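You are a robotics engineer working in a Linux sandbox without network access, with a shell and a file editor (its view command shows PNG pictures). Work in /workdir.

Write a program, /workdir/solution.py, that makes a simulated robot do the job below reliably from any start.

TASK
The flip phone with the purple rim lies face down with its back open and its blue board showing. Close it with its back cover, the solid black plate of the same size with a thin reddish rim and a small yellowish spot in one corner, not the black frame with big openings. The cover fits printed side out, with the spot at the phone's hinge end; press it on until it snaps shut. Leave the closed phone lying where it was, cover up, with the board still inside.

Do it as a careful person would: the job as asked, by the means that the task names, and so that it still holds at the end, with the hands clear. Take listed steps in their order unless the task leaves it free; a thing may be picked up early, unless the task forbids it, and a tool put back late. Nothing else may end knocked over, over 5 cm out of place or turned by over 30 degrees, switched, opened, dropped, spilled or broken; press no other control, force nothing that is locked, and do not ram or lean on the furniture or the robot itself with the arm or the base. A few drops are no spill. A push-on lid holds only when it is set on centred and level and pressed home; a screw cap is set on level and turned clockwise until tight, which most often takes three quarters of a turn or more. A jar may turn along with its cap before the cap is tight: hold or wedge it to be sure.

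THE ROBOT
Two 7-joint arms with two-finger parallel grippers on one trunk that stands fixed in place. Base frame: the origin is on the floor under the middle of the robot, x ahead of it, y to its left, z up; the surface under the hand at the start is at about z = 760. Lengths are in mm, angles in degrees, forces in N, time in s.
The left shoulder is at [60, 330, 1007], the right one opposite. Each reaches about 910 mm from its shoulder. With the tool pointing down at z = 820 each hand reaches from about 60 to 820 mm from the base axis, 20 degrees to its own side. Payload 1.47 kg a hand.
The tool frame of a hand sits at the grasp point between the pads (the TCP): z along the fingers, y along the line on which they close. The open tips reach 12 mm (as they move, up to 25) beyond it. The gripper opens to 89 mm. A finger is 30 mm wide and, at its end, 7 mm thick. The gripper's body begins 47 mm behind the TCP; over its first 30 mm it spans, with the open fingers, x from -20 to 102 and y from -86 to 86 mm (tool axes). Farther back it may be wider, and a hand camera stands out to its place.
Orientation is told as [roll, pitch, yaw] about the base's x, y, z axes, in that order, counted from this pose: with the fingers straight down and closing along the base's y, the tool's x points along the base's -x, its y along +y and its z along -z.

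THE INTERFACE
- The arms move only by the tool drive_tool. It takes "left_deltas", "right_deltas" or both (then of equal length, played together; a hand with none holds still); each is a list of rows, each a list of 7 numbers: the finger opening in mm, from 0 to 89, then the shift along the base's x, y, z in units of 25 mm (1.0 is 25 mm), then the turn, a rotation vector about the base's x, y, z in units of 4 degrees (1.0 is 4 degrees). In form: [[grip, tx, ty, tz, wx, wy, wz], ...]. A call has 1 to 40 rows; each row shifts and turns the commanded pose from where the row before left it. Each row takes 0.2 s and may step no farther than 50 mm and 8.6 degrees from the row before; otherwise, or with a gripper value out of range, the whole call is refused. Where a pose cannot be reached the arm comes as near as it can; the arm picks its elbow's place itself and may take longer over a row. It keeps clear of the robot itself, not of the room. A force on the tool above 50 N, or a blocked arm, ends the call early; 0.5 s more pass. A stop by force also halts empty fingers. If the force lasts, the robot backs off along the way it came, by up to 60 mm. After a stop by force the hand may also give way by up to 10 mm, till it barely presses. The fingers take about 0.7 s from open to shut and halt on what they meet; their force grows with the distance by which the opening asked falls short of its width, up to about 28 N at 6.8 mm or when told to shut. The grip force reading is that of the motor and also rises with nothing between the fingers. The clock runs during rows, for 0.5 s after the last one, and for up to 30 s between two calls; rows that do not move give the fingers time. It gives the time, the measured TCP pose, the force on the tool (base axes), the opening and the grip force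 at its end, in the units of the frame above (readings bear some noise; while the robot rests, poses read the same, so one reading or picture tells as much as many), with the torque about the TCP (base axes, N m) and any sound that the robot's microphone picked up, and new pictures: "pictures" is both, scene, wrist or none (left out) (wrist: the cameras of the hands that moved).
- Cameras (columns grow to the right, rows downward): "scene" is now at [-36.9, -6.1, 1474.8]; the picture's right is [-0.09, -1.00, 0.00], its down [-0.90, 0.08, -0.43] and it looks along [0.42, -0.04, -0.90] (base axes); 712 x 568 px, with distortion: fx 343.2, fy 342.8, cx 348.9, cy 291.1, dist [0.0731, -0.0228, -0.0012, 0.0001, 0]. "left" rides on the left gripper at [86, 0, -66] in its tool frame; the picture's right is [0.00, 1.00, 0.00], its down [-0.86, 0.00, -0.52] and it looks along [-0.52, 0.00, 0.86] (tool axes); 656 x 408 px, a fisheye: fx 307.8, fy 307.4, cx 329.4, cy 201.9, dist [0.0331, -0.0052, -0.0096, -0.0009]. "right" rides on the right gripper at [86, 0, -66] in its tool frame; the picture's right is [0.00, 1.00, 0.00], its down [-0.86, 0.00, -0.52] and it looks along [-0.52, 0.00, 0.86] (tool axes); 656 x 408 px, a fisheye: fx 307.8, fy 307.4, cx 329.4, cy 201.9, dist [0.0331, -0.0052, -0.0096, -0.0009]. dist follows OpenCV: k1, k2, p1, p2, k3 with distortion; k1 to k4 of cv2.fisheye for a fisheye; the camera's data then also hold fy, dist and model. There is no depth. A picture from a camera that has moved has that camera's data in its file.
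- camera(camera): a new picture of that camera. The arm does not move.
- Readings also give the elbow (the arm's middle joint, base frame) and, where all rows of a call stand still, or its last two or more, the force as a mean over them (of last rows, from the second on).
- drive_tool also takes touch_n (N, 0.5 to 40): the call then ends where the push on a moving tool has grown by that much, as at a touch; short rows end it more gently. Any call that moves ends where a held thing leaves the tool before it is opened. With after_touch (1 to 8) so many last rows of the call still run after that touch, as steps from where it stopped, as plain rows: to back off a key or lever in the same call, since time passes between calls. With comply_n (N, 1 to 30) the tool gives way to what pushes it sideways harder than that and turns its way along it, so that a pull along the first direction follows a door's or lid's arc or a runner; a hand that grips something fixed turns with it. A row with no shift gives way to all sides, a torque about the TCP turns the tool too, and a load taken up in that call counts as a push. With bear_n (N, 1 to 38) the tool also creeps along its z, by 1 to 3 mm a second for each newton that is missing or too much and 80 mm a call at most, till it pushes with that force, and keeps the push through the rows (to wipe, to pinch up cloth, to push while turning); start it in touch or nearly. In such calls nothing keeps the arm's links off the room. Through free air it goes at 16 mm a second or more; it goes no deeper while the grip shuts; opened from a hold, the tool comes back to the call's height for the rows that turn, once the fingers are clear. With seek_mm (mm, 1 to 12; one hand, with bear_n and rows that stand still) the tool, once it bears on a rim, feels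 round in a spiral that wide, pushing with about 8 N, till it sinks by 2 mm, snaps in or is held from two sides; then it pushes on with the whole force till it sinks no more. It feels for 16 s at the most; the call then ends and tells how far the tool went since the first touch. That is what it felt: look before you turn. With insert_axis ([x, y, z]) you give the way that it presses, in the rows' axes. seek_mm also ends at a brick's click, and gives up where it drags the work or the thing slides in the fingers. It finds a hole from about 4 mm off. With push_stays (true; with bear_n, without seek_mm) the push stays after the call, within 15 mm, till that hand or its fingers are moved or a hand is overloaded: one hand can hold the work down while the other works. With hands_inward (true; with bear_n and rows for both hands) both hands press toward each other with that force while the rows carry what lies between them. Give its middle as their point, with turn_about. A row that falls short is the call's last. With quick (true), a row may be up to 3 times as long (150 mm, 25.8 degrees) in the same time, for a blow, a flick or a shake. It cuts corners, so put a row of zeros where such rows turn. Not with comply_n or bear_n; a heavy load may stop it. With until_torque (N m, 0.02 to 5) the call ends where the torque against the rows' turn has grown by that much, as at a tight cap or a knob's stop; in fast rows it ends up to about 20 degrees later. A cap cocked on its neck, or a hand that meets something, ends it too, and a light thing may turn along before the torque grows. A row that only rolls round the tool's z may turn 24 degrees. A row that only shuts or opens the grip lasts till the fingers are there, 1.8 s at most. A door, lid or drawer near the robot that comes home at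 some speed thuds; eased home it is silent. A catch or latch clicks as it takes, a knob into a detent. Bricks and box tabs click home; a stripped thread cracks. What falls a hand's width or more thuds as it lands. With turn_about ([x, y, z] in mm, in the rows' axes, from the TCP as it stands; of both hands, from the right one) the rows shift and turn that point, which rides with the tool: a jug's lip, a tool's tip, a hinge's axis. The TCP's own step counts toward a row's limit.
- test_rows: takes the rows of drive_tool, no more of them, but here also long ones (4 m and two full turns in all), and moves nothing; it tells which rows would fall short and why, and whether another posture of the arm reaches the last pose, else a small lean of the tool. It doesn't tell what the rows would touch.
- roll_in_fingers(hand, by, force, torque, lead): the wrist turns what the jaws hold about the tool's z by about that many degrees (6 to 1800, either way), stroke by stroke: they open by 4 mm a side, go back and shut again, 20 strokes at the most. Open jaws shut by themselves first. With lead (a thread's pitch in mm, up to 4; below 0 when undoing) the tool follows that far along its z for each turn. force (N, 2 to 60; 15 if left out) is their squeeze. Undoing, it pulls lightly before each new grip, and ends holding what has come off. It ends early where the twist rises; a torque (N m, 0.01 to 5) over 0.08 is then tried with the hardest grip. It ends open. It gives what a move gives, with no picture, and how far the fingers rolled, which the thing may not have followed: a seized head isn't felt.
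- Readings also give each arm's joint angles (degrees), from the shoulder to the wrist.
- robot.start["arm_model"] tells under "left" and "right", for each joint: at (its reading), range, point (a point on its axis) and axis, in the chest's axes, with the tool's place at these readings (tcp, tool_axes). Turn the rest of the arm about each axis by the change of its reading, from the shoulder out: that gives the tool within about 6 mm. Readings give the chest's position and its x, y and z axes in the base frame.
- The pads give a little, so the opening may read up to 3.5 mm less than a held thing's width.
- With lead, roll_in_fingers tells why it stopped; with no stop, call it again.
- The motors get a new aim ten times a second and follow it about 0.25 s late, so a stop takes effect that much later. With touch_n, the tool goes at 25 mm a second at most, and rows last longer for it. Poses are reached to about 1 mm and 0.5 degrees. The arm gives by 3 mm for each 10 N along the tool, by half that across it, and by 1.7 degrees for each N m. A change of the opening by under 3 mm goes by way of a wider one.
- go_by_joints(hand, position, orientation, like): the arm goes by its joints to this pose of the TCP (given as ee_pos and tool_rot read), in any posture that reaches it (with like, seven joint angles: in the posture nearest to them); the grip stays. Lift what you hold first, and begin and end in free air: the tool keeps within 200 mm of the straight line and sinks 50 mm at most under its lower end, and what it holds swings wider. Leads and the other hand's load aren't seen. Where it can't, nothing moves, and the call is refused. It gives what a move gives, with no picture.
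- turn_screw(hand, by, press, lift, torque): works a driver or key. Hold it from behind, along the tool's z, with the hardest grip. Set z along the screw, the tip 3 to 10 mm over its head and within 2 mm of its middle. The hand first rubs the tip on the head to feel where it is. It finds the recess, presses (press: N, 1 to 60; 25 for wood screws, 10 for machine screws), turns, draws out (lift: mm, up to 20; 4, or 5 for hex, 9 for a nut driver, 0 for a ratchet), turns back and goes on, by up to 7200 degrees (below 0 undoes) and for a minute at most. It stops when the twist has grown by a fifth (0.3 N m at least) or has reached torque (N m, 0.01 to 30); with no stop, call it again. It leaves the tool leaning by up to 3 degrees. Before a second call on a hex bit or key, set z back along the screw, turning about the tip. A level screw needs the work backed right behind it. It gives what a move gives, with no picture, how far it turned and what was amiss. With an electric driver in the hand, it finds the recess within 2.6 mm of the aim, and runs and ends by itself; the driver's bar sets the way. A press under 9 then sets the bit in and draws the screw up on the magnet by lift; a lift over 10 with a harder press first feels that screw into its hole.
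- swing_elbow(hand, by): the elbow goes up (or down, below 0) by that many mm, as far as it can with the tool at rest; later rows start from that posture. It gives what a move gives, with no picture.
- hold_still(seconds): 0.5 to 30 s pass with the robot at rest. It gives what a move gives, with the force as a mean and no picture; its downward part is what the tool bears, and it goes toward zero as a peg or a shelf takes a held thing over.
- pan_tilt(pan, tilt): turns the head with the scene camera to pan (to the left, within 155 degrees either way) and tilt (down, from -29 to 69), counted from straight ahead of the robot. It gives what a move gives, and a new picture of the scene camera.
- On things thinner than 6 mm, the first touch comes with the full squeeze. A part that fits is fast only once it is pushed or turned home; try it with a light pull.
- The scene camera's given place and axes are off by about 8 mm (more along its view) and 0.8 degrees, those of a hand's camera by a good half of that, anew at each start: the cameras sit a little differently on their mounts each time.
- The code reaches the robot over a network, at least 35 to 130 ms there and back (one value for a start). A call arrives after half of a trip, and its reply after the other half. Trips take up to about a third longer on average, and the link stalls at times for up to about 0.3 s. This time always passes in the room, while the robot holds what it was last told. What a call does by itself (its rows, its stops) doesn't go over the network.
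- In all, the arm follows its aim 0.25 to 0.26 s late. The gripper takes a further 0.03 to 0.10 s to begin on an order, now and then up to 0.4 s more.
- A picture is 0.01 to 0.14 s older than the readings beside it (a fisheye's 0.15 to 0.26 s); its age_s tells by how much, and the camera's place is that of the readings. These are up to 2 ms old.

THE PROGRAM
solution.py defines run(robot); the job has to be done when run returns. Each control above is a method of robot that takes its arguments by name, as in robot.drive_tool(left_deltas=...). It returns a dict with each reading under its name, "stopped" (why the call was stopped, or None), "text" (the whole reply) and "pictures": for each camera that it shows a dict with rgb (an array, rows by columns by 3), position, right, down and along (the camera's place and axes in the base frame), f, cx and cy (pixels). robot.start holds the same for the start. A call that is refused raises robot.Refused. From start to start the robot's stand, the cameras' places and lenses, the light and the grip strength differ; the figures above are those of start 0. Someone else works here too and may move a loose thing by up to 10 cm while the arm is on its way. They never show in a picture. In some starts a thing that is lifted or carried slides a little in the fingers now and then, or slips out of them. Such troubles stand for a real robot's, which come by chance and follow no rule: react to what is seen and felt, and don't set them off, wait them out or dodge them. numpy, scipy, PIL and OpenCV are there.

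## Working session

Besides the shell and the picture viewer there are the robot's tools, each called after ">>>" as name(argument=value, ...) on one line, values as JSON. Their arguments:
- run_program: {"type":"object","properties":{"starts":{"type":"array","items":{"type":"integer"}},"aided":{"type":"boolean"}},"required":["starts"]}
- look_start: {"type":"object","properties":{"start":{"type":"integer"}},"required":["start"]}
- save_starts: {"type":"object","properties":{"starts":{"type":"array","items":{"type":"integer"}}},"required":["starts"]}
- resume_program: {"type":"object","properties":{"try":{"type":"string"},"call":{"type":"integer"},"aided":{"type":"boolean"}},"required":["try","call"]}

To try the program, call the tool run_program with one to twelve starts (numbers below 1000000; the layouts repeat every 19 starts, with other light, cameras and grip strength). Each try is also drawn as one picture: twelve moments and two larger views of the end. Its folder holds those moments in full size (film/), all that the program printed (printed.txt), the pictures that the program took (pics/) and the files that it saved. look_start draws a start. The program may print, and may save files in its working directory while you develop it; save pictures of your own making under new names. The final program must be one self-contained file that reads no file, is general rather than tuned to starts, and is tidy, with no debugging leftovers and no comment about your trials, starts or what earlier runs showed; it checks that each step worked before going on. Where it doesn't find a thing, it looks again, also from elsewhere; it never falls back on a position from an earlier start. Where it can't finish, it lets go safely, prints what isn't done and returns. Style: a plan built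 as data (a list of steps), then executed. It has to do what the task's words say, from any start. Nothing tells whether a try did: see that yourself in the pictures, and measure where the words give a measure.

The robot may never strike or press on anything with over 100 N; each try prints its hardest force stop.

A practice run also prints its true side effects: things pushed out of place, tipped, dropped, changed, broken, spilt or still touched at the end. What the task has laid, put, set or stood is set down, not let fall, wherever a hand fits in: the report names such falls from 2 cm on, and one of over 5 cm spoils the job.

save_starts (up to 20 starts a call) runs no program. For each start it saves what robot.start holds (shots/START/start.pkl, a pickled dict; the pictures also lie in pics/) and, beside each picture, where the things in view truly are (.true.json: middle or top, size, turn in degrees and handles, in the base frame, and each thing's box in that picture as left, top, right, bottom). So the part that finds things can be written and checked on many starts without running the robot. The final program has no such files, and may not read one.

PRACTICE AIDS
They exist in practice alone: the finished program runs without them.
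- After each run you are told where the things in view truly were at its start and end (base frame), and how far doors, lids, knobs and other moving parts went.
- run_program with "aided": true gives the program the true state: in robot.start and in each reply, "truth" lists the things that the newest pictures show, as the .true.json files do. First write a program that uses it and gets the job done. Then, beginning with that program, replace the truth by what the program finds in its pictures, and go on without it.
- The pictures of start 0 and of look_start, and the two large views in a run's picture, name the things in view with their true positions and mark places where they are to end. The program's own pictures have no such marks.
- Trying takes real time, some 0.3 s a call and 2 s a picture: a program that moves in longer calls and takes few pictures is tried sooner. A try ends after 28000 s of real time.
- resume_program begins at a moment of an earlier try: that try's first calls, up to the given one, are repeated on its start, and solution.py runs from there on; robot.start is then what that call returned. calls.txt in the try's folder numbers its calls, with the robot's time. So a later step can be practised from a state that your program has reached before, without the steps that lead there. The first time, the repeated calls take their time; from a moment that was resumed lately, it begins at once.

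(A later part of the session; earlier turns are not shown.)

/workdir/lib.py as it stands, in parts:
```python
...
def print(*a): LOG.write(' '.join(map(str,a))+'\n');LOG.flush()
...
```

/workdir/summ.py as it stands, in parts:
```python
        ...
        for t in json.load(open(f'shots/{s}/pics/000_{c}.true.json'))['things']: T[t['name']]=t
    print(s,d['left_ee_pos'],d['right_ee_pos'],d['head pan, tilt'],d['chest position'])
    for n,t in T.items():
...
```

View /workdir/pics/m.png

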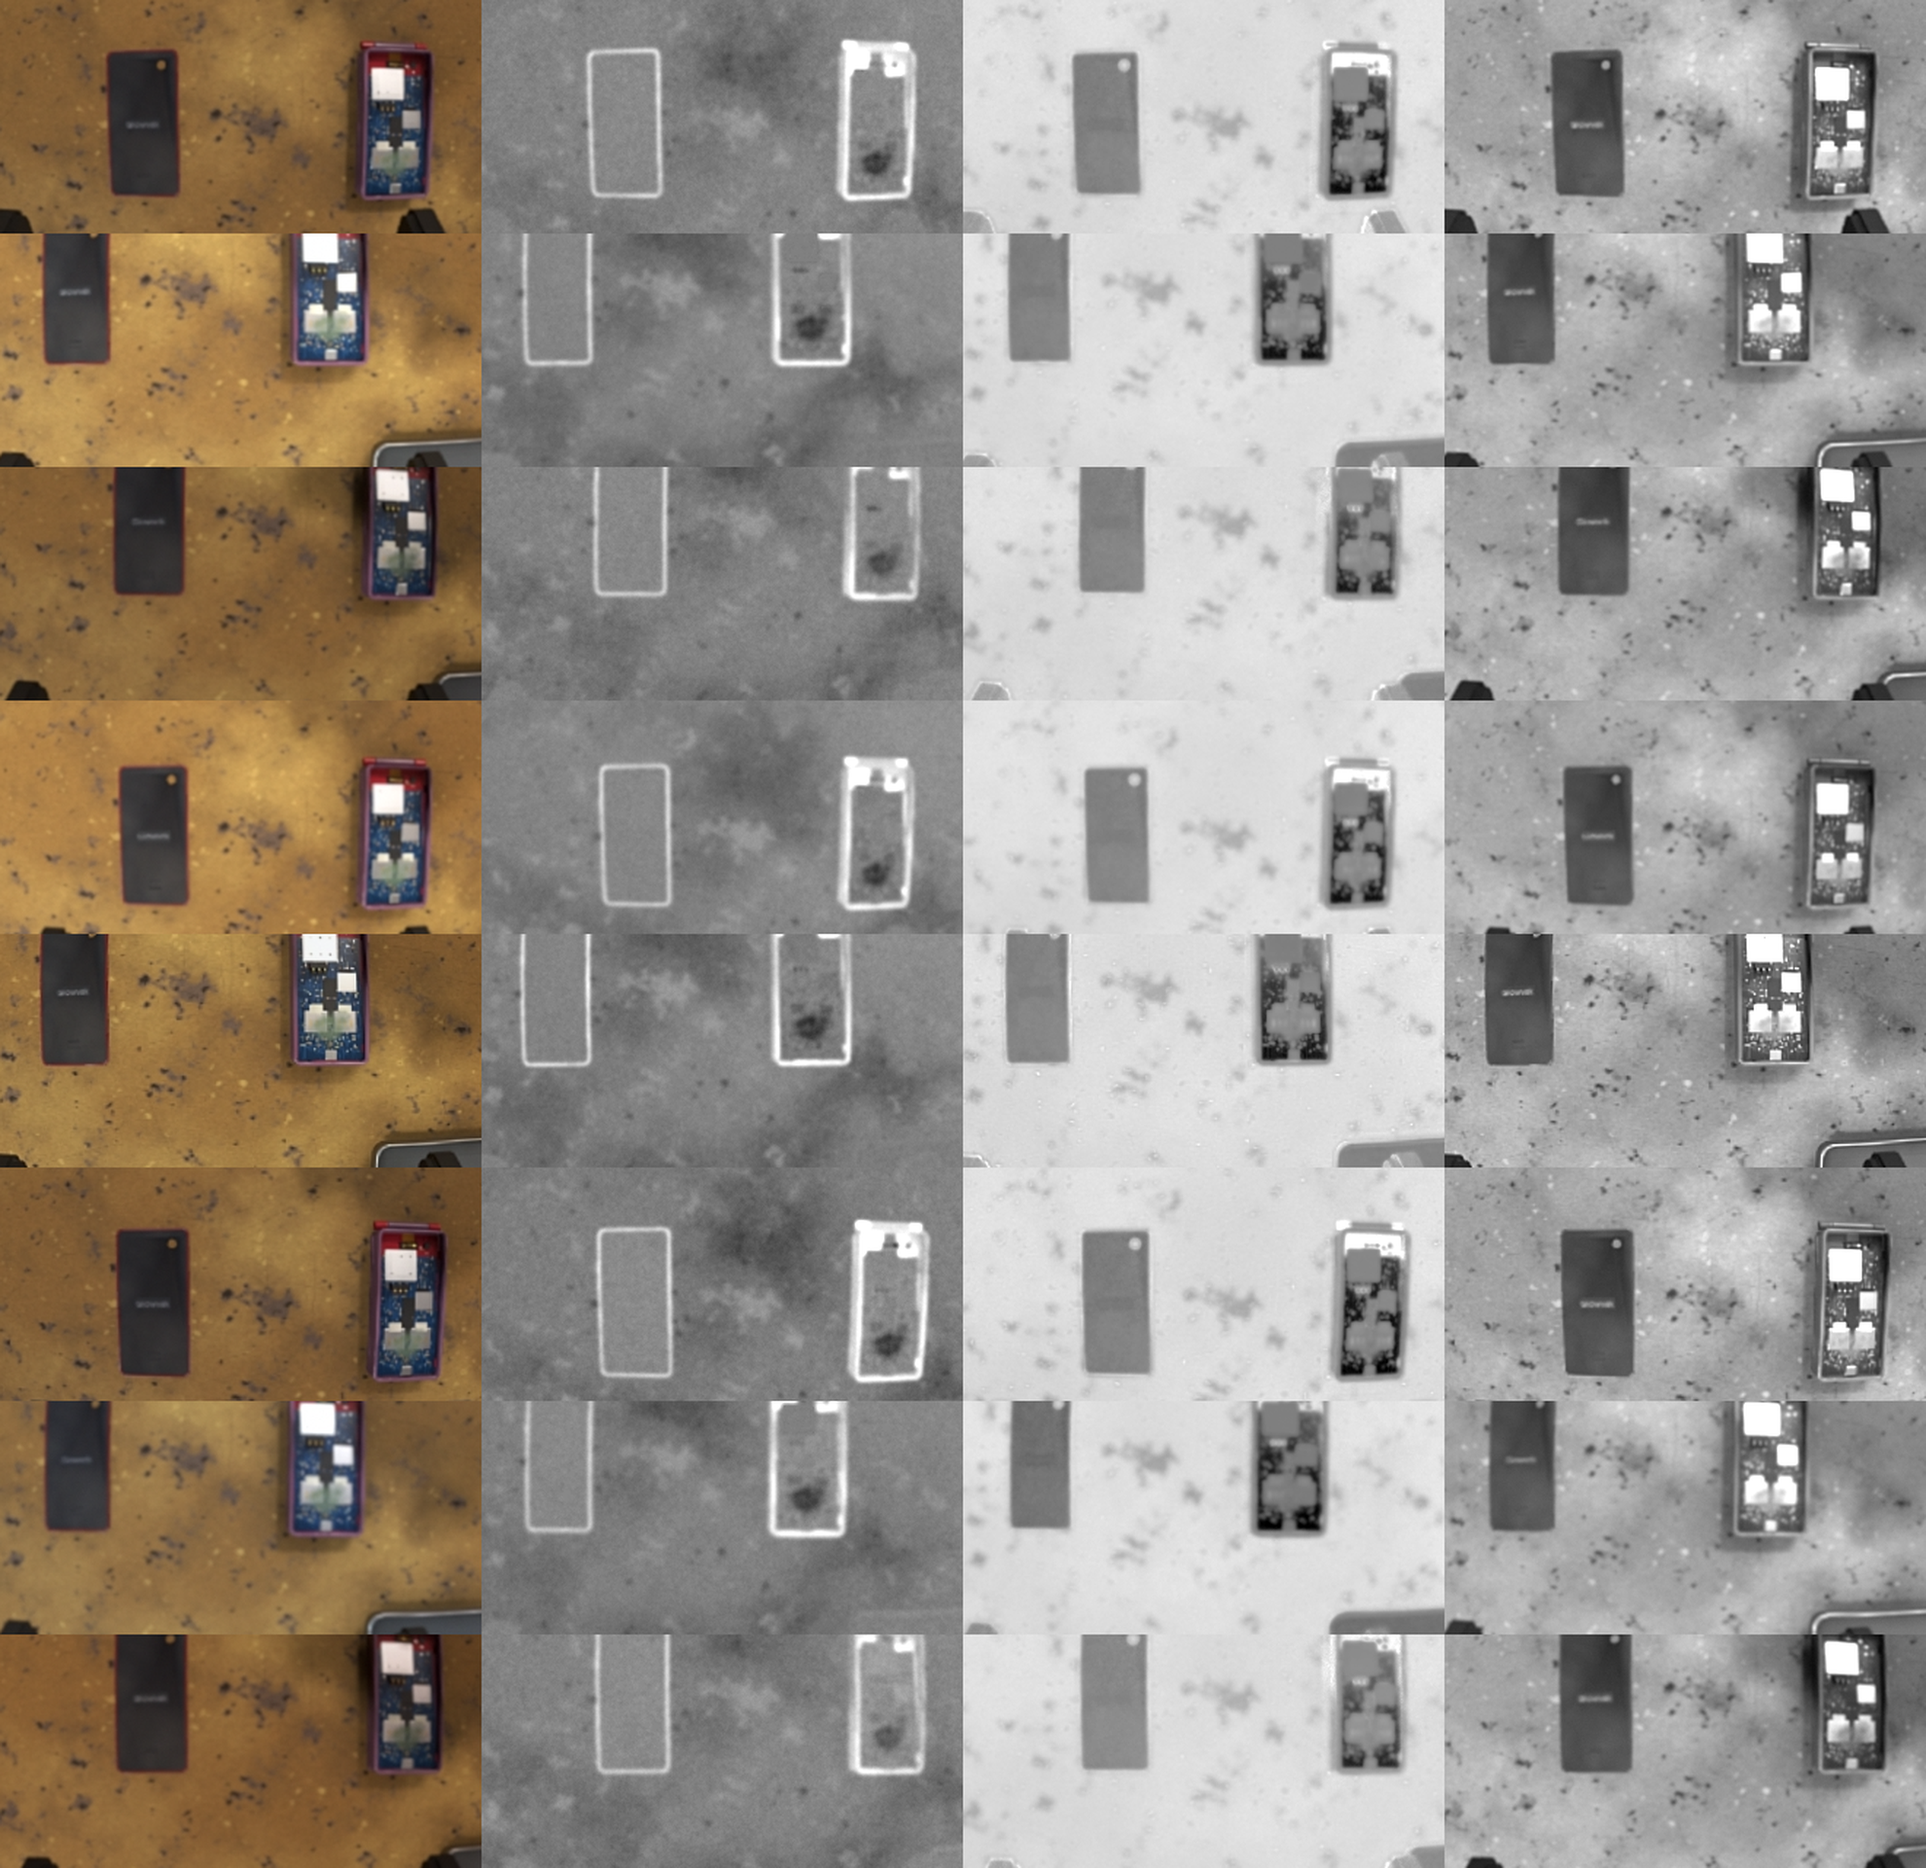

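```bash
cd /workdir && cat > vis.py <<'E'
import cv2
import numpy as np
from scipy.ndimage import gaussian_filter1d
from scipy.optimize import least_squares
from scipy.spatial.transform import Rotation as Rot

# Sizes in mm. A plate's frame sits in the middle of its top face, with x
# pointing away from the hinge end and z out of the printed side.
HALF_LENGTH, HALF_WIDTH = 53.0, 26.0
COVER_TOP, PHONE_TOP = 1.5, 19.0
RIM_INSET = {"cover": 0.5, "phone": 0.0}
SPOT = (-44.0, 15.0)
TABLE_Z = 760.0


def frame(position=(0, 0, 0), rpy=(0, 0, 0)):
    pose = np.eye(4)
    pose[:3, :3] = Rot.from_euler("xyz", rpy, degrees=True).as_matrix()
    pose[:3, 3] = position
    return pose


def apply(pose, points):
    return np.asarray(points, float) @ pose[:3, :3].T + pose[:3, 3]


def heading(pose):
    return np.degrees(np.arctan2(pose[1, 0], pose[0, 0]))


def tilt(pose):
    return np.degrees(np.arccos(np.clip(pose[2, 2], -1, 1)))


def patch(x0, x1, y0, y1, step=1.0):
    x, y = np.meshgrid(np.arange(x0, x1 + 1e-6, step), np.arange(y0, y1 + 1e-6, step), indexing="ij")
    return np.stack([x, y, np.zeros_like(x)], -1)


class View:
    def __init__(self, picture, mount):
        self.picture = picture
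        self.nominal = frame(picture["position"])
        axes = np.column_stack([picture[k] for k in ("right", "down", "along")])
        self.nominal[:3, :3] = Rot.from_matrix(axes).as_matrix()
        self.camera = self.nominal @ mount
        rgb = picture["rgb"].astype(np.float32)
        rows, cols = rgb.shape[:2]
        table = np.median(rgb[: 2 * rows // 3, cols // 5: -cols // 5].reshape(-1, 3), 0)
        rgb /= table.mean()
        tint = table / table.mean() - 1
        rose = np.cross(tint, np.ones(3))
        light = rgb.mean(2)
        red = rgb @ (rose / np.linalg.norm(rose))
        yellow = rgb @ (tint / (tint @ tint)) / (light + 0.08)
        self.channels = np.dstack([red, yellow, light]).astype(np.float32)

    def pixels(self, points):
        local = apply(np.linalg.inv(self.camera), points)
        radius = np.hypot(local[..., 0], local[..., 1]) + 1e-9
        angle = np.arctan2(radius, local[..., 2])
        bent = angle * (1 + sum(k * angle ** (2 * i + 2) for i, k in enumerate(self.picture["dist"])))
        u = self.picture["f"] * bent * local[..., 0] / radius + self.picture["cx"]
        v = self.picture["fy"] * bent * local[..., 1] / radius + self.picture["cy"]
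        return np.where(angle < 1.05, u, -9), v

    def sample(self, points):
        u, v = (a.reshape(len(a), -1).astype(np.float32) for a in self.pixels(points))
        values = cv2.remap(self.channels, u, v, cv2.INTER_LINEAR, borderValue=(np.nan,) * 3)
        return np.moveaxis(values.reshape(points.shape), -1, 0)


def rough_pose(view, kind, z):
    """Best match of the rimmed rectangle on the plane at height z: (pose, score)."""
    span = min(330.0, 1.3 * (view.camera[2, 3] - z)) // 2 * 2
    plane = frame((*view.camera[:2, 3], z))
    red, yellow, light = np.nan_to_num(view.sample(apply(plane, patch(-span, span, -span, span))), nan=0.0)
    ridge = cv2.GaussianBlur(red, (0, 0), 0.8) - cv2.medianBlur(cv2.blur(red, (3, 3)), 5) * 0 - cv2.GaussianBlur(red, (0, 0), 4)
    rim = cv2.dilate(np.clip(ridge / 0.03 - 0.3, 0, 1), np.ones((5, 5)))
    if kind == "cover":
        face = (np.abs(yellow) < 0.45) & (light > 0.03) & (light < 1.0)
    else:
        face = (yellow < -0.5) & (light > 0.1)
    layers = np.dstack([rim, face]).astype(np.float32)[::2, ::2]
    size = len(layers)
    middle = (size - 1) / 2
    a, b = int(HALF_LENGTH / 2), int(HALF_WIDTH / 2)
    best = (None, 0.0)
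    for angle in range(0, 180, 3):
        turn = cv2.getRotationMatrix2D((middle, middle), angle, 1)
        rim, face = cv2.split(cv2.warpAffine(layers, turn, (size, size), flags=cv2.INTER_LINEAR | cv2.WARP_INVERSE_MAP))
        sides, ends = cv2.blur(rim, (1, 2 * a - 3)), cv2.blur(rim, (2 * b - 3, 1))
        outline = (np.roll(sides, b, 1) + np.roll(sides, -b, 1) + np.roll(ends, a, 0) + np.roll(ends, -a, 0)) / 4
        filled = cv2.blur(face, (2 * b - 3, 2 * a - 3))
        score = outline ** 2 * (filled if kind == "cover" else np.minimum(filled / 0.15, 1))
        row, col = np.unravel_index(np.argmax(cv2.blur(score, (2, 2))), score.shape)
        if score[row, col] > best[1]:
            pose = plane @ frame(rpy=(0, 0, angle)) @ frame((2 * (row - middle), 2 * (col - middle), 0))
            best = (pose, float(score[row, col]))
    return best


def outline():
    along, across = np.linspace(-46, 46, 24), np.linspace(-19, 19, 12)
    points, normals = [], []
    for sign in (1, -1):
        points += [(x, sign * HALF_WIDTH, 0) for x in along] + [(sign * HALF_LENGTH, y, 0) for y in across]
        normals += [(0, sign, 0)] * len(along) + [(sign, 0, 0)] * len(across)
    return np.array(points, float), np.array(normals, float)


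def on_plane(pose, camera, rays):
    local = np.linalg.inv(pose) @ camera
    rays = rays @ local[:3, :3].T
    return local[:3, 3] - rays * (local[2, 3] / rays[:, 2:])


def rim_edges(view, kind, pose, reach, screen=None):
    points, normals = outline()
    points = points - RIM_INSET[kind] * normals
    eye = apply(np.linalg.inv(pose), view.camera[:3, 3])
    step = 0.2
    blur = max(0.7, 1.3 * np.linalg.norm(eye) / view.picture["f"])
    margin = int(2.5 * blur / step)
    count = int(reach / step) + margin
    offsets = np.arange(-count, count + 1) * step
    tangents = np.cross(normals, (0, 0, 1))
    grid = (points[:, None, None] + offsets[None, :, None, None] * normals[:, None, None]
            + np.linspace(-1.6, 1.6, 5)[None, None, :, None] * tangents[:, None, None])
    profile = view.sample(apply(pose, grid))[0].mean(2)
    order = 2 if kind == "cover" else 1
    response = -gaussian_filter1d(profile, blur / step, axis=1, order=order, mode="nearest") * (blur / step) ** order
    response = np.nan_to_num(response[:, margin:-margin])
    peak = np.clip(response.argmax(1), 1, response.shape[1] - 2)
    before, top, after = (response[np.arange(len(peak)), peak + i] for i in (-1, 0, 1))
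    good = (top > 0.008) & (top > before) & (top > after)
    shift = offsets[peak + margin] + step * (after - before) / np.where(good, 2 * (2 * top - before - after), 1)
    rays = apply(np.linalg.inv(view.camera) @ pose, points + shift[:, None] * normals)
    usable = np.isfinite(profile).all(1)
    if screen is not None:
        hit = np.abs(on_plane(screen, view.camera, rays))
        usable &= (hit[:, 0] > HALF_LENGTH + 4) | (hit[:, 1] > HALF_WIDTH + 8)
    good &= usable
    return dict(rays=rays[good], points=points[good], normals=normals[good], usable=usable.sum(), top=top[good], profile=profile, offsets=offsets)


def misfit(edges, pose, camera):
    return np.sum((on_plane(pose, camera, edges["rays"]) - edges["points"]) * edges["normals"], 1)


def refine(view, kind, pose, spread, screen=None):
    start, change = pose, np.zeros(6)
    for reach in (5.0, 3.0, 1.5, 1.5):
        edges = rim_edges(view, kind, pose, reach, screen)
        change = least_squares(
            lambda p: np.r_[misfit(edges, start @ frame(p[:3], p[3:]), view.camera), 0.2 * p / spread],
            change, loss="cauchy", f_scale=reach / 6).x
        pose = start @ frame(change[:3], change[3:])
    error = misfit(edges, pose, view.camera)
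    return pose, edges, error
E
cat > t1.py <<'E'
import pickle,time
from vis import *
np.set_printoptions(precision=2,suppress=True,linewidth=200)
for s in (3,4,5,6,7,9,10,11):
    D={d['tag']:d for d in pickle.load(open(f'runs/010_start{s}/data.pkl','rb'))}
    for tag,kind in (('survey','cover'),('survey','phone'),('coverA','cover'),('coverB','cover'),('phoneA','phone'),('phoneB','phone'),('done','cover')):
        if tag not in D: continue
        v=View(D[tag]['pic'],np.eye(4));t=time.time()
        p,sc=rough_pose(v,kind,761.5 if kind=='cover' and tag!='done' else 779)
        t1=time.time()-t
        tr=D[tag]['truth']['phone back cover' if kind=='cover' else 'flip phone']
        q,e,r=refine(v,kind,p,np.array([20,20,20,20,20,20.]) if kind=='cover' else np.array([20,20,20,.3,.3,20]))
        print(s,tag,kind,'%.2f'%sc,p[:2,3]-tr['centre'][:2],'%.0f'%heading(p),'|',q[:3,3]-tr['centre'],'%.2f %.2f'%(heading(q),tilt(q)),len(r),(abs(r)<.4).sum(),'%.3f top %.3f'%(np.median(abs(r)),np.median(e['top'])),'%.1f %.1f'%(t1,time.time()-t-t1))
E
python t1.py
```

```text
3 survey cover 0.99 [-4.1 -5.9] 0 | [-3.86 -5.96  0.73] 0.50 2.01 72 72 0.061 top 0.038 0.2 0.0
3 survey phone 0.94 [-6.1 -3.9] 0 | [ -8.37 -11.12  21.6 ] 0.19 0.28 53 50 0.113 top 0.051 0.2 0.0
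3 coverA cover 0.99 [-6.5 -0.5] 0 | [-7.1  -0.93  1.44] 0.48 1.28 72 72 0.096 top 0.050 0.1 0.0
3 coverB cover 0.99 [-3.2 -4.2] 0 | [-4.34 -4.87  2.19] 0.53 1.47 72 72 0.085 top 0.058 0.1 0.0
3 phoneA phone 1.00 [-4.6 -3.8] 0 | [-4.51 -5.05  8.93] 0.44 0.19 72 71 0.043 top 0.077 0.1 0.0
3 phoneB phone 1.00 [-8.1 -0.1] 0 | [-8.07 -1.15  9.7 ] 0.46 5.29 72 63 0.068 top 0.078 0.1 0.0
3 done cover 0.99 [-4.8 -5.9] 0 | [-4.44 -5.7   2.36] 0.57 0.63 72 72 0.057 top 0.060 0.1 0.0
4 survey cover 0.99 [-1.4 -4.9] 0 | [-2.14 -5.76  1.53] 0.24 1.17 72 72 0.065 top 0.037 0.2 0.0
4 survey phone 0.88 [-1.4 -2.9] 0 | [-2.86 -7.25 17.85] 0.15 2.97 70 66 0.093 top 0.046 0.2 0.0
4 coverA cover 0.99 [-3.1 -0.7] 0 | [-4.25 -1.79  2.5 ] 0.27 1.67 72 72 0.093 top 0.042 0.1 0.0
4 coverB cover 0.99 [-0.8 -3.6] 0 | [-1.96 -3.99  2.88] 0.28 1.16 72 72 0.067 top 0.054 0.1 0.0
4 phoneA phone 1.00 [-2.  -4.3] 0 | [-2.38 -4.01  9.67] 0.27 0.06 72 72 0.046 top 0.070 0.1 0.0
4 phoneB phone 1.00 [-5.  -0.7] 0 | [-5.47 -1.71 10.9 ] 0.27 6.02 72 60 0.062 top 0.067 0.1 0.0
4 done cover 0.85 [-3.18 -4.14] 177 | [-2.3  -3.72  3.2 ] -179.85 0.49 72 72 0.038 top 0.060 0.1 0.0
5 survey cover 0.99 [-2.9 -1.4] 0 | [-3.62 -3.09 -2.71] -0.15 1.11 72 70 0.066 top 0.038 0.2 0.0
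5 survey phone 0.53 [-4.79 -3.99] 177 | [-3.27 -6.55 15.54] 179.96 0.64 59 52 0.155 top 0.037 0.2 0.0
5 coverA cover 0.96 [-1.4  2. ] 0 | [-2.89 -0.07 -1.1 ] -0.13 1.87 72 72 0.089 top 0.045 0.1 0.0
5 coverB cover 0.99 [-0.8 -0.9] 0 | [-2.55 -1.89 -0.61] -0.12 0.39 72 72 0.097 top 0.052 0.1 0.0
5 phoneA phone 1.00 [-0.8 -1.5] 0 | [-2.86 -1.76  6.25] -0.21 0.28 72 69 0.054 top 0.061 0.1 0.0
5 phoneB phone 0.97 [-4.22 -0.21] 177 | [-4.36 -0.2   8.34] 179.76 0.19 72 48 0.107 top 0.074 0.1 0.0
5 done cover 0.34 [-3.34 12.93] 3 | [-4.44  4.15  7.99] 2.77 3.32 60 59 0.043 top 0.058 0.1 0.0
6 survey cover 0.91 [6.  3.7] 0 | [  6.39  -0.59 -15.13] 0.15 2.24 72 70 0.055 top 0.033 0.2 0.0
6 survey phone 0.75 [ 4.  -4.3] 0 | [ 1.59 -8.61 10.35] -0.02 7.12 69 59 0.159 top 0.039 0.2 0.0
6 coverA cover 0.52 [ 6.  -2.2] 0 | [  5.15  -3.28 -13.12] 0.23 2.67 72 71 0.083 top 0.050 0.1 0.0
6 coverB cover 0.44 [  7.3 186.7] 0 | [  3.27 180.43   4.82] -0.03 2.28 66 59 0.144 top 0.031 0.1 0.0
6 phoneA phone 0.94 [ 3.5 -3.2] 0 | [ 3.42 -1.69  0.87] 0.37 2.12 72 66 0.136 top 0.044 0.1 0.0
6 phoneB phone 0.58 [ 3.   -1.96] 3 | [ 3.33 -3.61 -3.03] 0.19 7.33 71 60 0.065 top 0.070 0.1 0.0
6 done cover 0.23 [-7.04  8.78] 174 | [-9.28  8.68 23.62] 177.95 20.37 33 32 0.046 top 0.039 0.1 0.1
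7 survey cover 0.99 [-1.8 -8.5] 0 | [-2.27 -5.57  8.63] 0.22 0.33 72 72 0.044 top 0.046 0.2 0.0
7 survey phone 0.94 [-3.8 -2.5] 0 | [-3.73 -7.27 22.74] 0.32 0.89 70 67 0.083 top 0.049 0.2 0.0
7 coverA cover 0.93 [-5.5  0.4] 0 | [-5.64 -0.42  8.08] 0.32 0.39 72 72 0.076 top 0.062 0.1 0.0
7 coverB cover 0.68 [-2.5 -2.4] 0 | [-3.55 -3.28  8.55] 0.33 0.47 72 72 0.090 top 0.067 0.1 0.0
7 phoneA phone 1.00 [-4.  -3.5] 0 | [-3.58 -3.63 14.64] 0.33 0.23 72 71 0.055 top 0.067 0.1 0.0
7 phoneB phone 1.00 [-6.1  0.6] 0 | [-6.87 -0.48 15.6 ] 0.36 5.61 72 61 0.061 top 0.078 0.1 0.0
7 done cover 0.64 [ 2.3 -2.5] 0 | [-3.18 -3.71  8.79] -0.18 0.67 72 72 0.053 top 0.068 0.1 0.0
9 survey cover 0.99 [1. 6.] 0 | [0.74 4.89 2.02] 0.11 1.97 72 72 0.062 top 0.039 0.2 0.0
9 survey phone 0.94 [1. 8.] 0 | [3.84 9.62 4.77] -0.26 0.11 44 40 0.092 top 0.060 0.2 0.0
9 coverA cover 0.92 [3.4  2.99] 177 | [3.62 3.55 4.79] 179.86 0.39 72 72 0.099 top 0.049 0.1 0.0
9 coverB cover 0.99 [2.4 5. ] 0 | [0.93 4.99 5.08] -0.16 0.51 72 72 0.069 top 0.061 0.1 0.0
9 phoneA phone 1.00 [1.7 5.5] 0 | [ 0.78  4.94 11.72] -0.13 0.34 72 70 0.049 top 0.080 0.1 0.0
9 phoneB phone 1.00 [2.8 3.2] 0 | [ 0.44  2.78 14.13] -0.77 4.38 66 54 0.090 top 0.077 0.1 0.0
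9 done cover 0.99 [0.7 4.8] 0 | [0.82 5.03 5.22] -0.25 0.46 72 72 0.066 top 0.065 0.1 0.0
10 survey cover 0.99 [ 0.8 -2.1] 0 | [-1.78 -4.6  -5.37] -0.61 2.11 72 72 0.062 top 0.029 0.2 0.0
10 survey phone 0.89 [-1.92 -4.82] 177 | [ 0.29 -5.89 14.43] 179.43 1.71 72 64 0.125 top 0.053 0.2 0.0
10 coverA cover 0.99 [-2.1 -1.8] 0 | [-2.38 -3.5  -2.53] -0.57 3.03 72 69 0.073 top 0.038 0.1 0.0
10 coverB cover 0.99 [ 0.8 -2.7] 0 | [ 0.02 -4.6  -2.25] -0.59 2.54 72 72 0.068 top 0.045 0.1 0.0
10 phoneA phone 1.00 [ 2.  -3.1] 0 | [-0.11 -3.91  5.42] -0.68 0.28 72 71 0.046 top 0.071 0.1 0.0
10 phoneB phone 1.00 [-1.8 -2.1] 0 | [-4.06 -3.77  6.93] -0.61 6.48 72 62 0.083 top 0.064 0.1 0.0
10 done cover 0.23 [ 6.49 12.41] 6 | [-1.38 -6.23 -3.66] 1.68 1.10 72 72 0.059 top 0.044 0.1 0.0
11 survey cover 0.99 [0.8 0.9] 0 | [ 0.46 -0.63 -2.12] 0.36 1.93 72 71 0.078 top 0.034 0.2 0.0
11 survey phone 0.39 [0.8 0.9] 0 | [-0.93 -4.02 14.88] 0.34 0.85 62 52 0.166 top 0.035 0.2 0.0
11 coverA cover 0.99 [1.1 1.7] 0 | [ 0.28  0.61 -0.73] 0.39 0.79 72 72 0.117 top 0.050 0.1 0.0
11 coverB cover 0.99 [0.1 1.4] 0 | [-0.48  0.99 -0.28] 0.42 1.19 72 71 0.099 top 0.051 0.1 0.0
11 phoneA phone 0.71 [0.7 1.6] 0 | [-0.63  0.09  9.27] 0.34 1.31 72 70 0.064 top 0.080 0.1 0.0
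11 phoneB phone 1.00 [-1.5  1.1] 0 | [-2.31  0.65  8.95] -0.14 3.71 68 57 0.086 top 0.070 0.1 0.0
11 done cover 1.00 [0.7 2.5] 0 | [-0.35  1.59  0.31] 0.77 0.96 72 71 0.042 top 0.045 0.1 0.0
```

```bash
cd /workdir && cat > t2.py <<'E'
import pickle,time
from vis import *
import matplotlib;matplotlib.use('Agg');import matplotlib.pyplot as plt
np.set_printoptions(precision=2,suppress=True,linewidth=200)
fig,ax=plt.subplots(4,4,figsize=(18,13))
for s in (3,4,5,6,7,9,10,11):
    D={d['tag']:d for d in pickle.load(open(f'runs/010_start{s}/data.pkl','rb'))}
    tr=D['survey']['truth'];C=frame(tr['phone back cover']['centre'][:2]+[761.5]);P=frame(tr['flip phone']['centre'][:2]+[779])
    obs=[]
    for tag in ('survey','coverA','coverB','pre'):
        v=View(D[tag]['pic'],np.eye(4))
        p=C
        for i in range(2): p,e,r=refine(v,'cover',p,np.array([20,20,20,2,2,20.]))
        if (abs(r)<.4).sum()<60:
            p,sc=rough_pose(v,'cover',750)
            for i in range(2): p,e,r=refine(v,'cover',p,np.array([20,20,20,2,2,20.]))
        obs.append((v,e))
    def res(p):
        M=frame(p[:3],p[3:6])
        return np.concatenate([misfit(e,C,v.nominal@M)-np.abs(e['normals'][:,:2])@p[6:8] for v,e in obs])
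    f=least_squares(res,np.zeros(8),loss='cauchy',f_scale=.2)
    print(s,f.x,'rms %.3f'%np.sqrt(np.mean(f.fun**2)),[len(e['rays']) for v,e in obs])
    M=frame(f.x[:3],f.x[3:6])
    for tag in ('phoneA',):
        v=View(D[tag]['pic'],M);e=rim_edges(v,'phone',P,3)
        r=misfit(e,P,v.camera);n=e['normals']
        print('   ',tag,[round(float(np.median(r[(n@d)>.5])),2) for d in np.array([(1,0,0),(-1,0,0),(0,1,0),(0,-1,0)])], v.camera[:3,3]-P[:3,3])
    for i,(tag,kind,T) in enumerate((('phoneA','phone',P),('coverB','cover',C))):
        v=View(D[tag]['pic'],M);pts,n=outline();o=np.arange(-8,8,.1)
        pr=v.sample(apply(T,pts[:,None]+o[None,:,None]*n[:,None]))
        for j,d in enumerate(np.array([(1,0,0),(-1,0,0),(0,1,0),(0,-1,0)])):
            ax[2*i,j].plot(o,np.median(pr[0][(n@d)>.5],0));ax[2*i+1,j].plot(o,np.median(pr[2][(n@d)>.5],0));ax[2*i,j].set_title(tag+str(d));ax[2*i,j].grid(True);ax[2*i+1,j].grid(True)
plt.tight_layout();plt.savefig('pics/m.png',dpi=80)
E
python t2.py
```

```text
Traceback (most recent call last):
  File "/workdir/t2.py", line 3, in <module>
    import matplotlib;matplotlib.use('Agg');import matplotlib.pyplot as plt
    ^^^^^^^^^^^^^^^^^
ModuleNotFoundError: No module named 'matplotlib'
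```

View /workdir/pics/m.png

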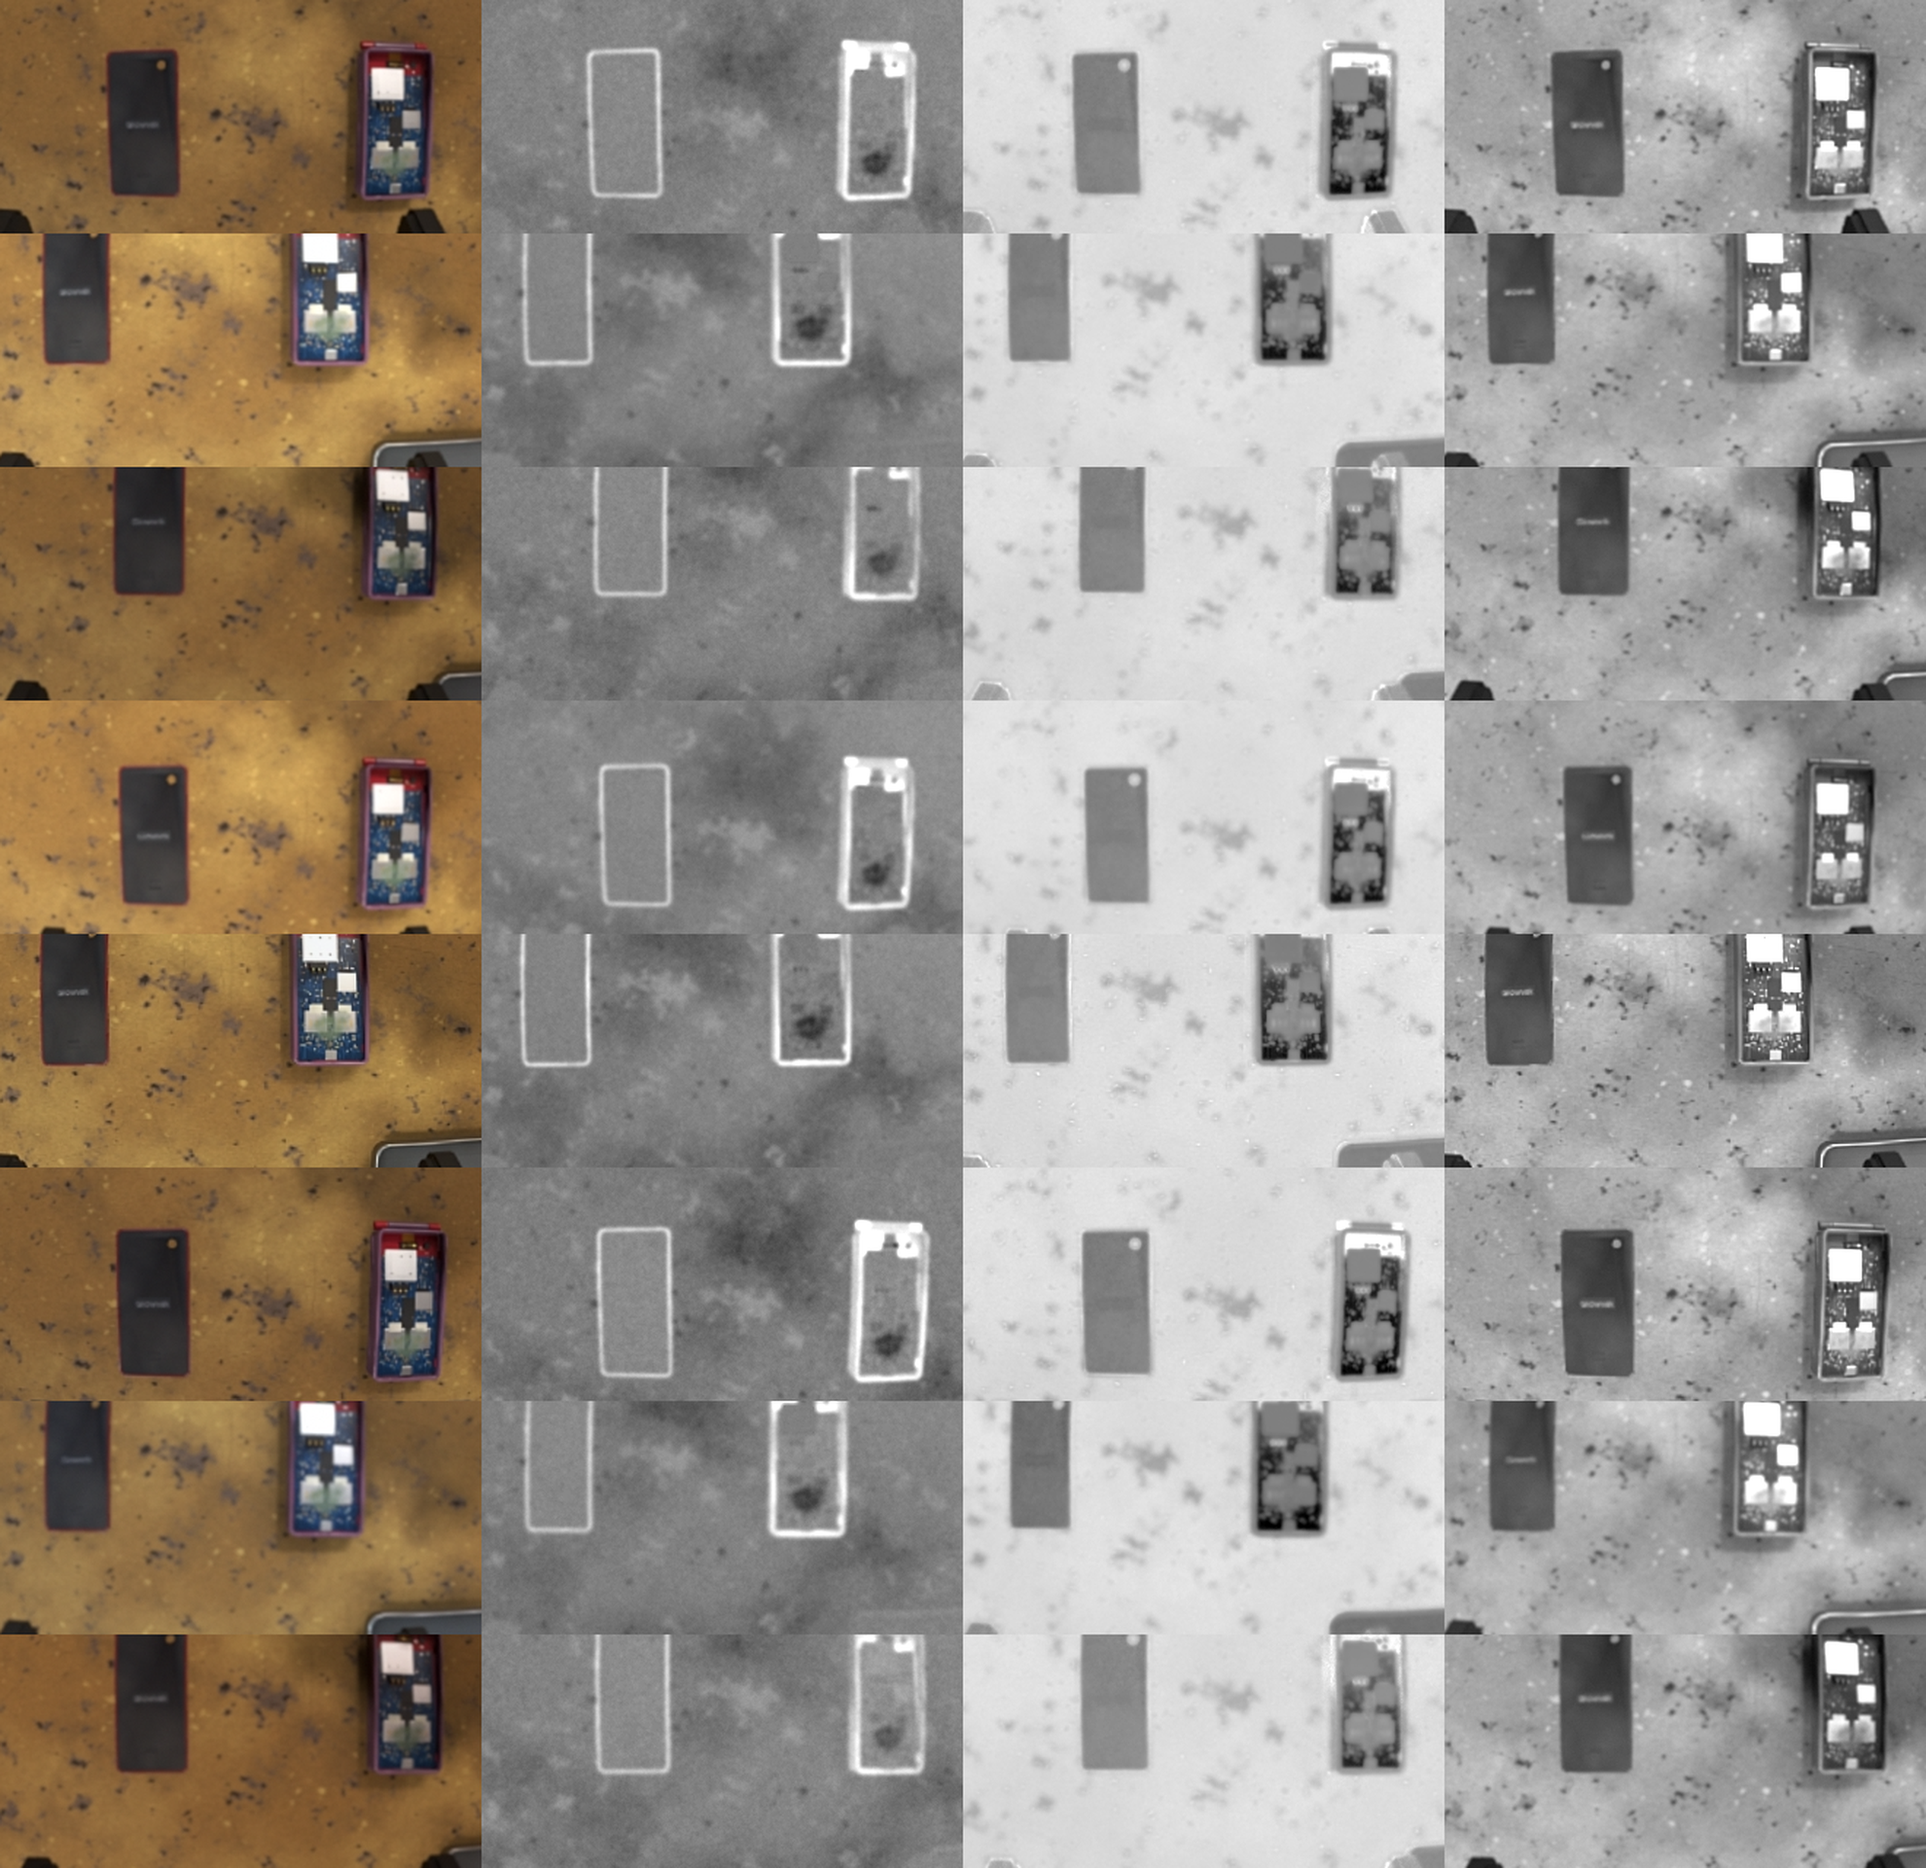

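```bash
cd /workdir && python - <<'E'
s=open('t2.py').read()
s=s.replace("import matplotlib;matplotlib.use('Agg');import matplotlib.pyplot as plt\n","")
s=s.replace("fig,ax=plt.subplots(4,4,figsize=(18,13))","""W=np.full((800,1280,3),255,np.uint8)
def plot(i,j,o,y,lo,hi,s):
    P=np.c_[j*320+160+o*20,i*200+195-(np.nan_to_num(y)-lo)/(hi-lo)*190].astype(np.int32)
    for k in range(-8,9,2): cv2.line(W,(j*320+160+k*20,i*200),(j*320+160+k*20,i*200+199),(0,0,0) if k==0 else (220,220,220))
    cv2.polylines(W,[P],False,tuple(int(c) for c in np.random.RandomState(s).randint(0,220,3)))""")
s=s[:s.index("            ax[2*i,j]")]+"""            plot(2*i,j,o,np.median(pr[0][(n@d)>.5],0),-.05,.3,s);plot(2*i+1,j,o,np.median(pr[2][(n@d)>.5],0),0,1.6,s)
cv2.imwrite('pics/m.png',W)
"""
open('t2.py','w').write(s)
E
python t2.py
```

```text
3 [ 4.46  3.84  4.61 -0.06  0.1   0.45 -0.65 -0.51] rms 0.107 [72, 72, 72, 68]
    phoneA [-0.31, -0.44, -0.15, -0.31] [ 23.69   4.68 164.93]
4 [ 2.95  1.62  4.05  0.04  0.28  0.32 -0.37 -0.34] rms 36.350 [72, 72, 72, 72]
    phoneA [-0.48, 0.37, -0.02, -0.05] [ 22.05   2.65 166.05]
5 [ 1.28  1.77  0.41 -0.19  0.21 -0.13 -0.26 -0.33] rms 0.191 [72, 72, 72, 72]
    phoneA [-0.47, 0.53, 0.0, -0.09] [ 21.01   1.77 168.18]
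6 [ -1.22  -2.62 -11.27   0.34   0.14   0.1   -0.75  -0.59] rms 0.189 [72, 72, 72, 68]
    phoneA [-0.38, nan, -0.71, 1.39] [ -6.39 -56.44 238.39]
7 [ 2.12  3.05 10.17  0.24  0.4   0.44 -0.38 -0.34] rms 0.163 [72, 72, 72, 72]
    phoneA [-0.38, -0.16, -0.33, -0.12] [ 22.12   0.62 156.61]
9 [-3.89 -2.34  6.48 -0.19 -0.35 -0.14 -0.58 -0.42] rms 0.142 [72, 72, 72, 72]
    phoneA [-0.52, -0.06, -0.28, -0.15] [ 20.04  -4.39 164.01]
10 [ 5.65 -0.15 -0.48 -0.01 -0.37 -0.74 -0.58 -0.5 ] rms 0.145 [72, 72, 72, 68]
    phoneA [-0.26, 0.32, 0.15, -0.24] [ 17.77   4.55 166.46]
11 [-1.54  0.9   1.56  0.26  0.18  0.41 -0.58 -0.46] rms 0.157 [72, 72, 72, 66]
    phoneA [0.04, 1.13, -0.09, 0.41] [ 21.76 -35.94 206.73]
numpy/_core/fromnumeric.py:3860: RuntimeWarning: Mean of empty slice.
  return _methods._mean(a, axis=axis, dtype=dtype,
numpy/_core/_methods.py:144: RuntimeWarning: invalid value encountered in scalar divide
  ret = ret.dtype.type(ret / rcount)
```

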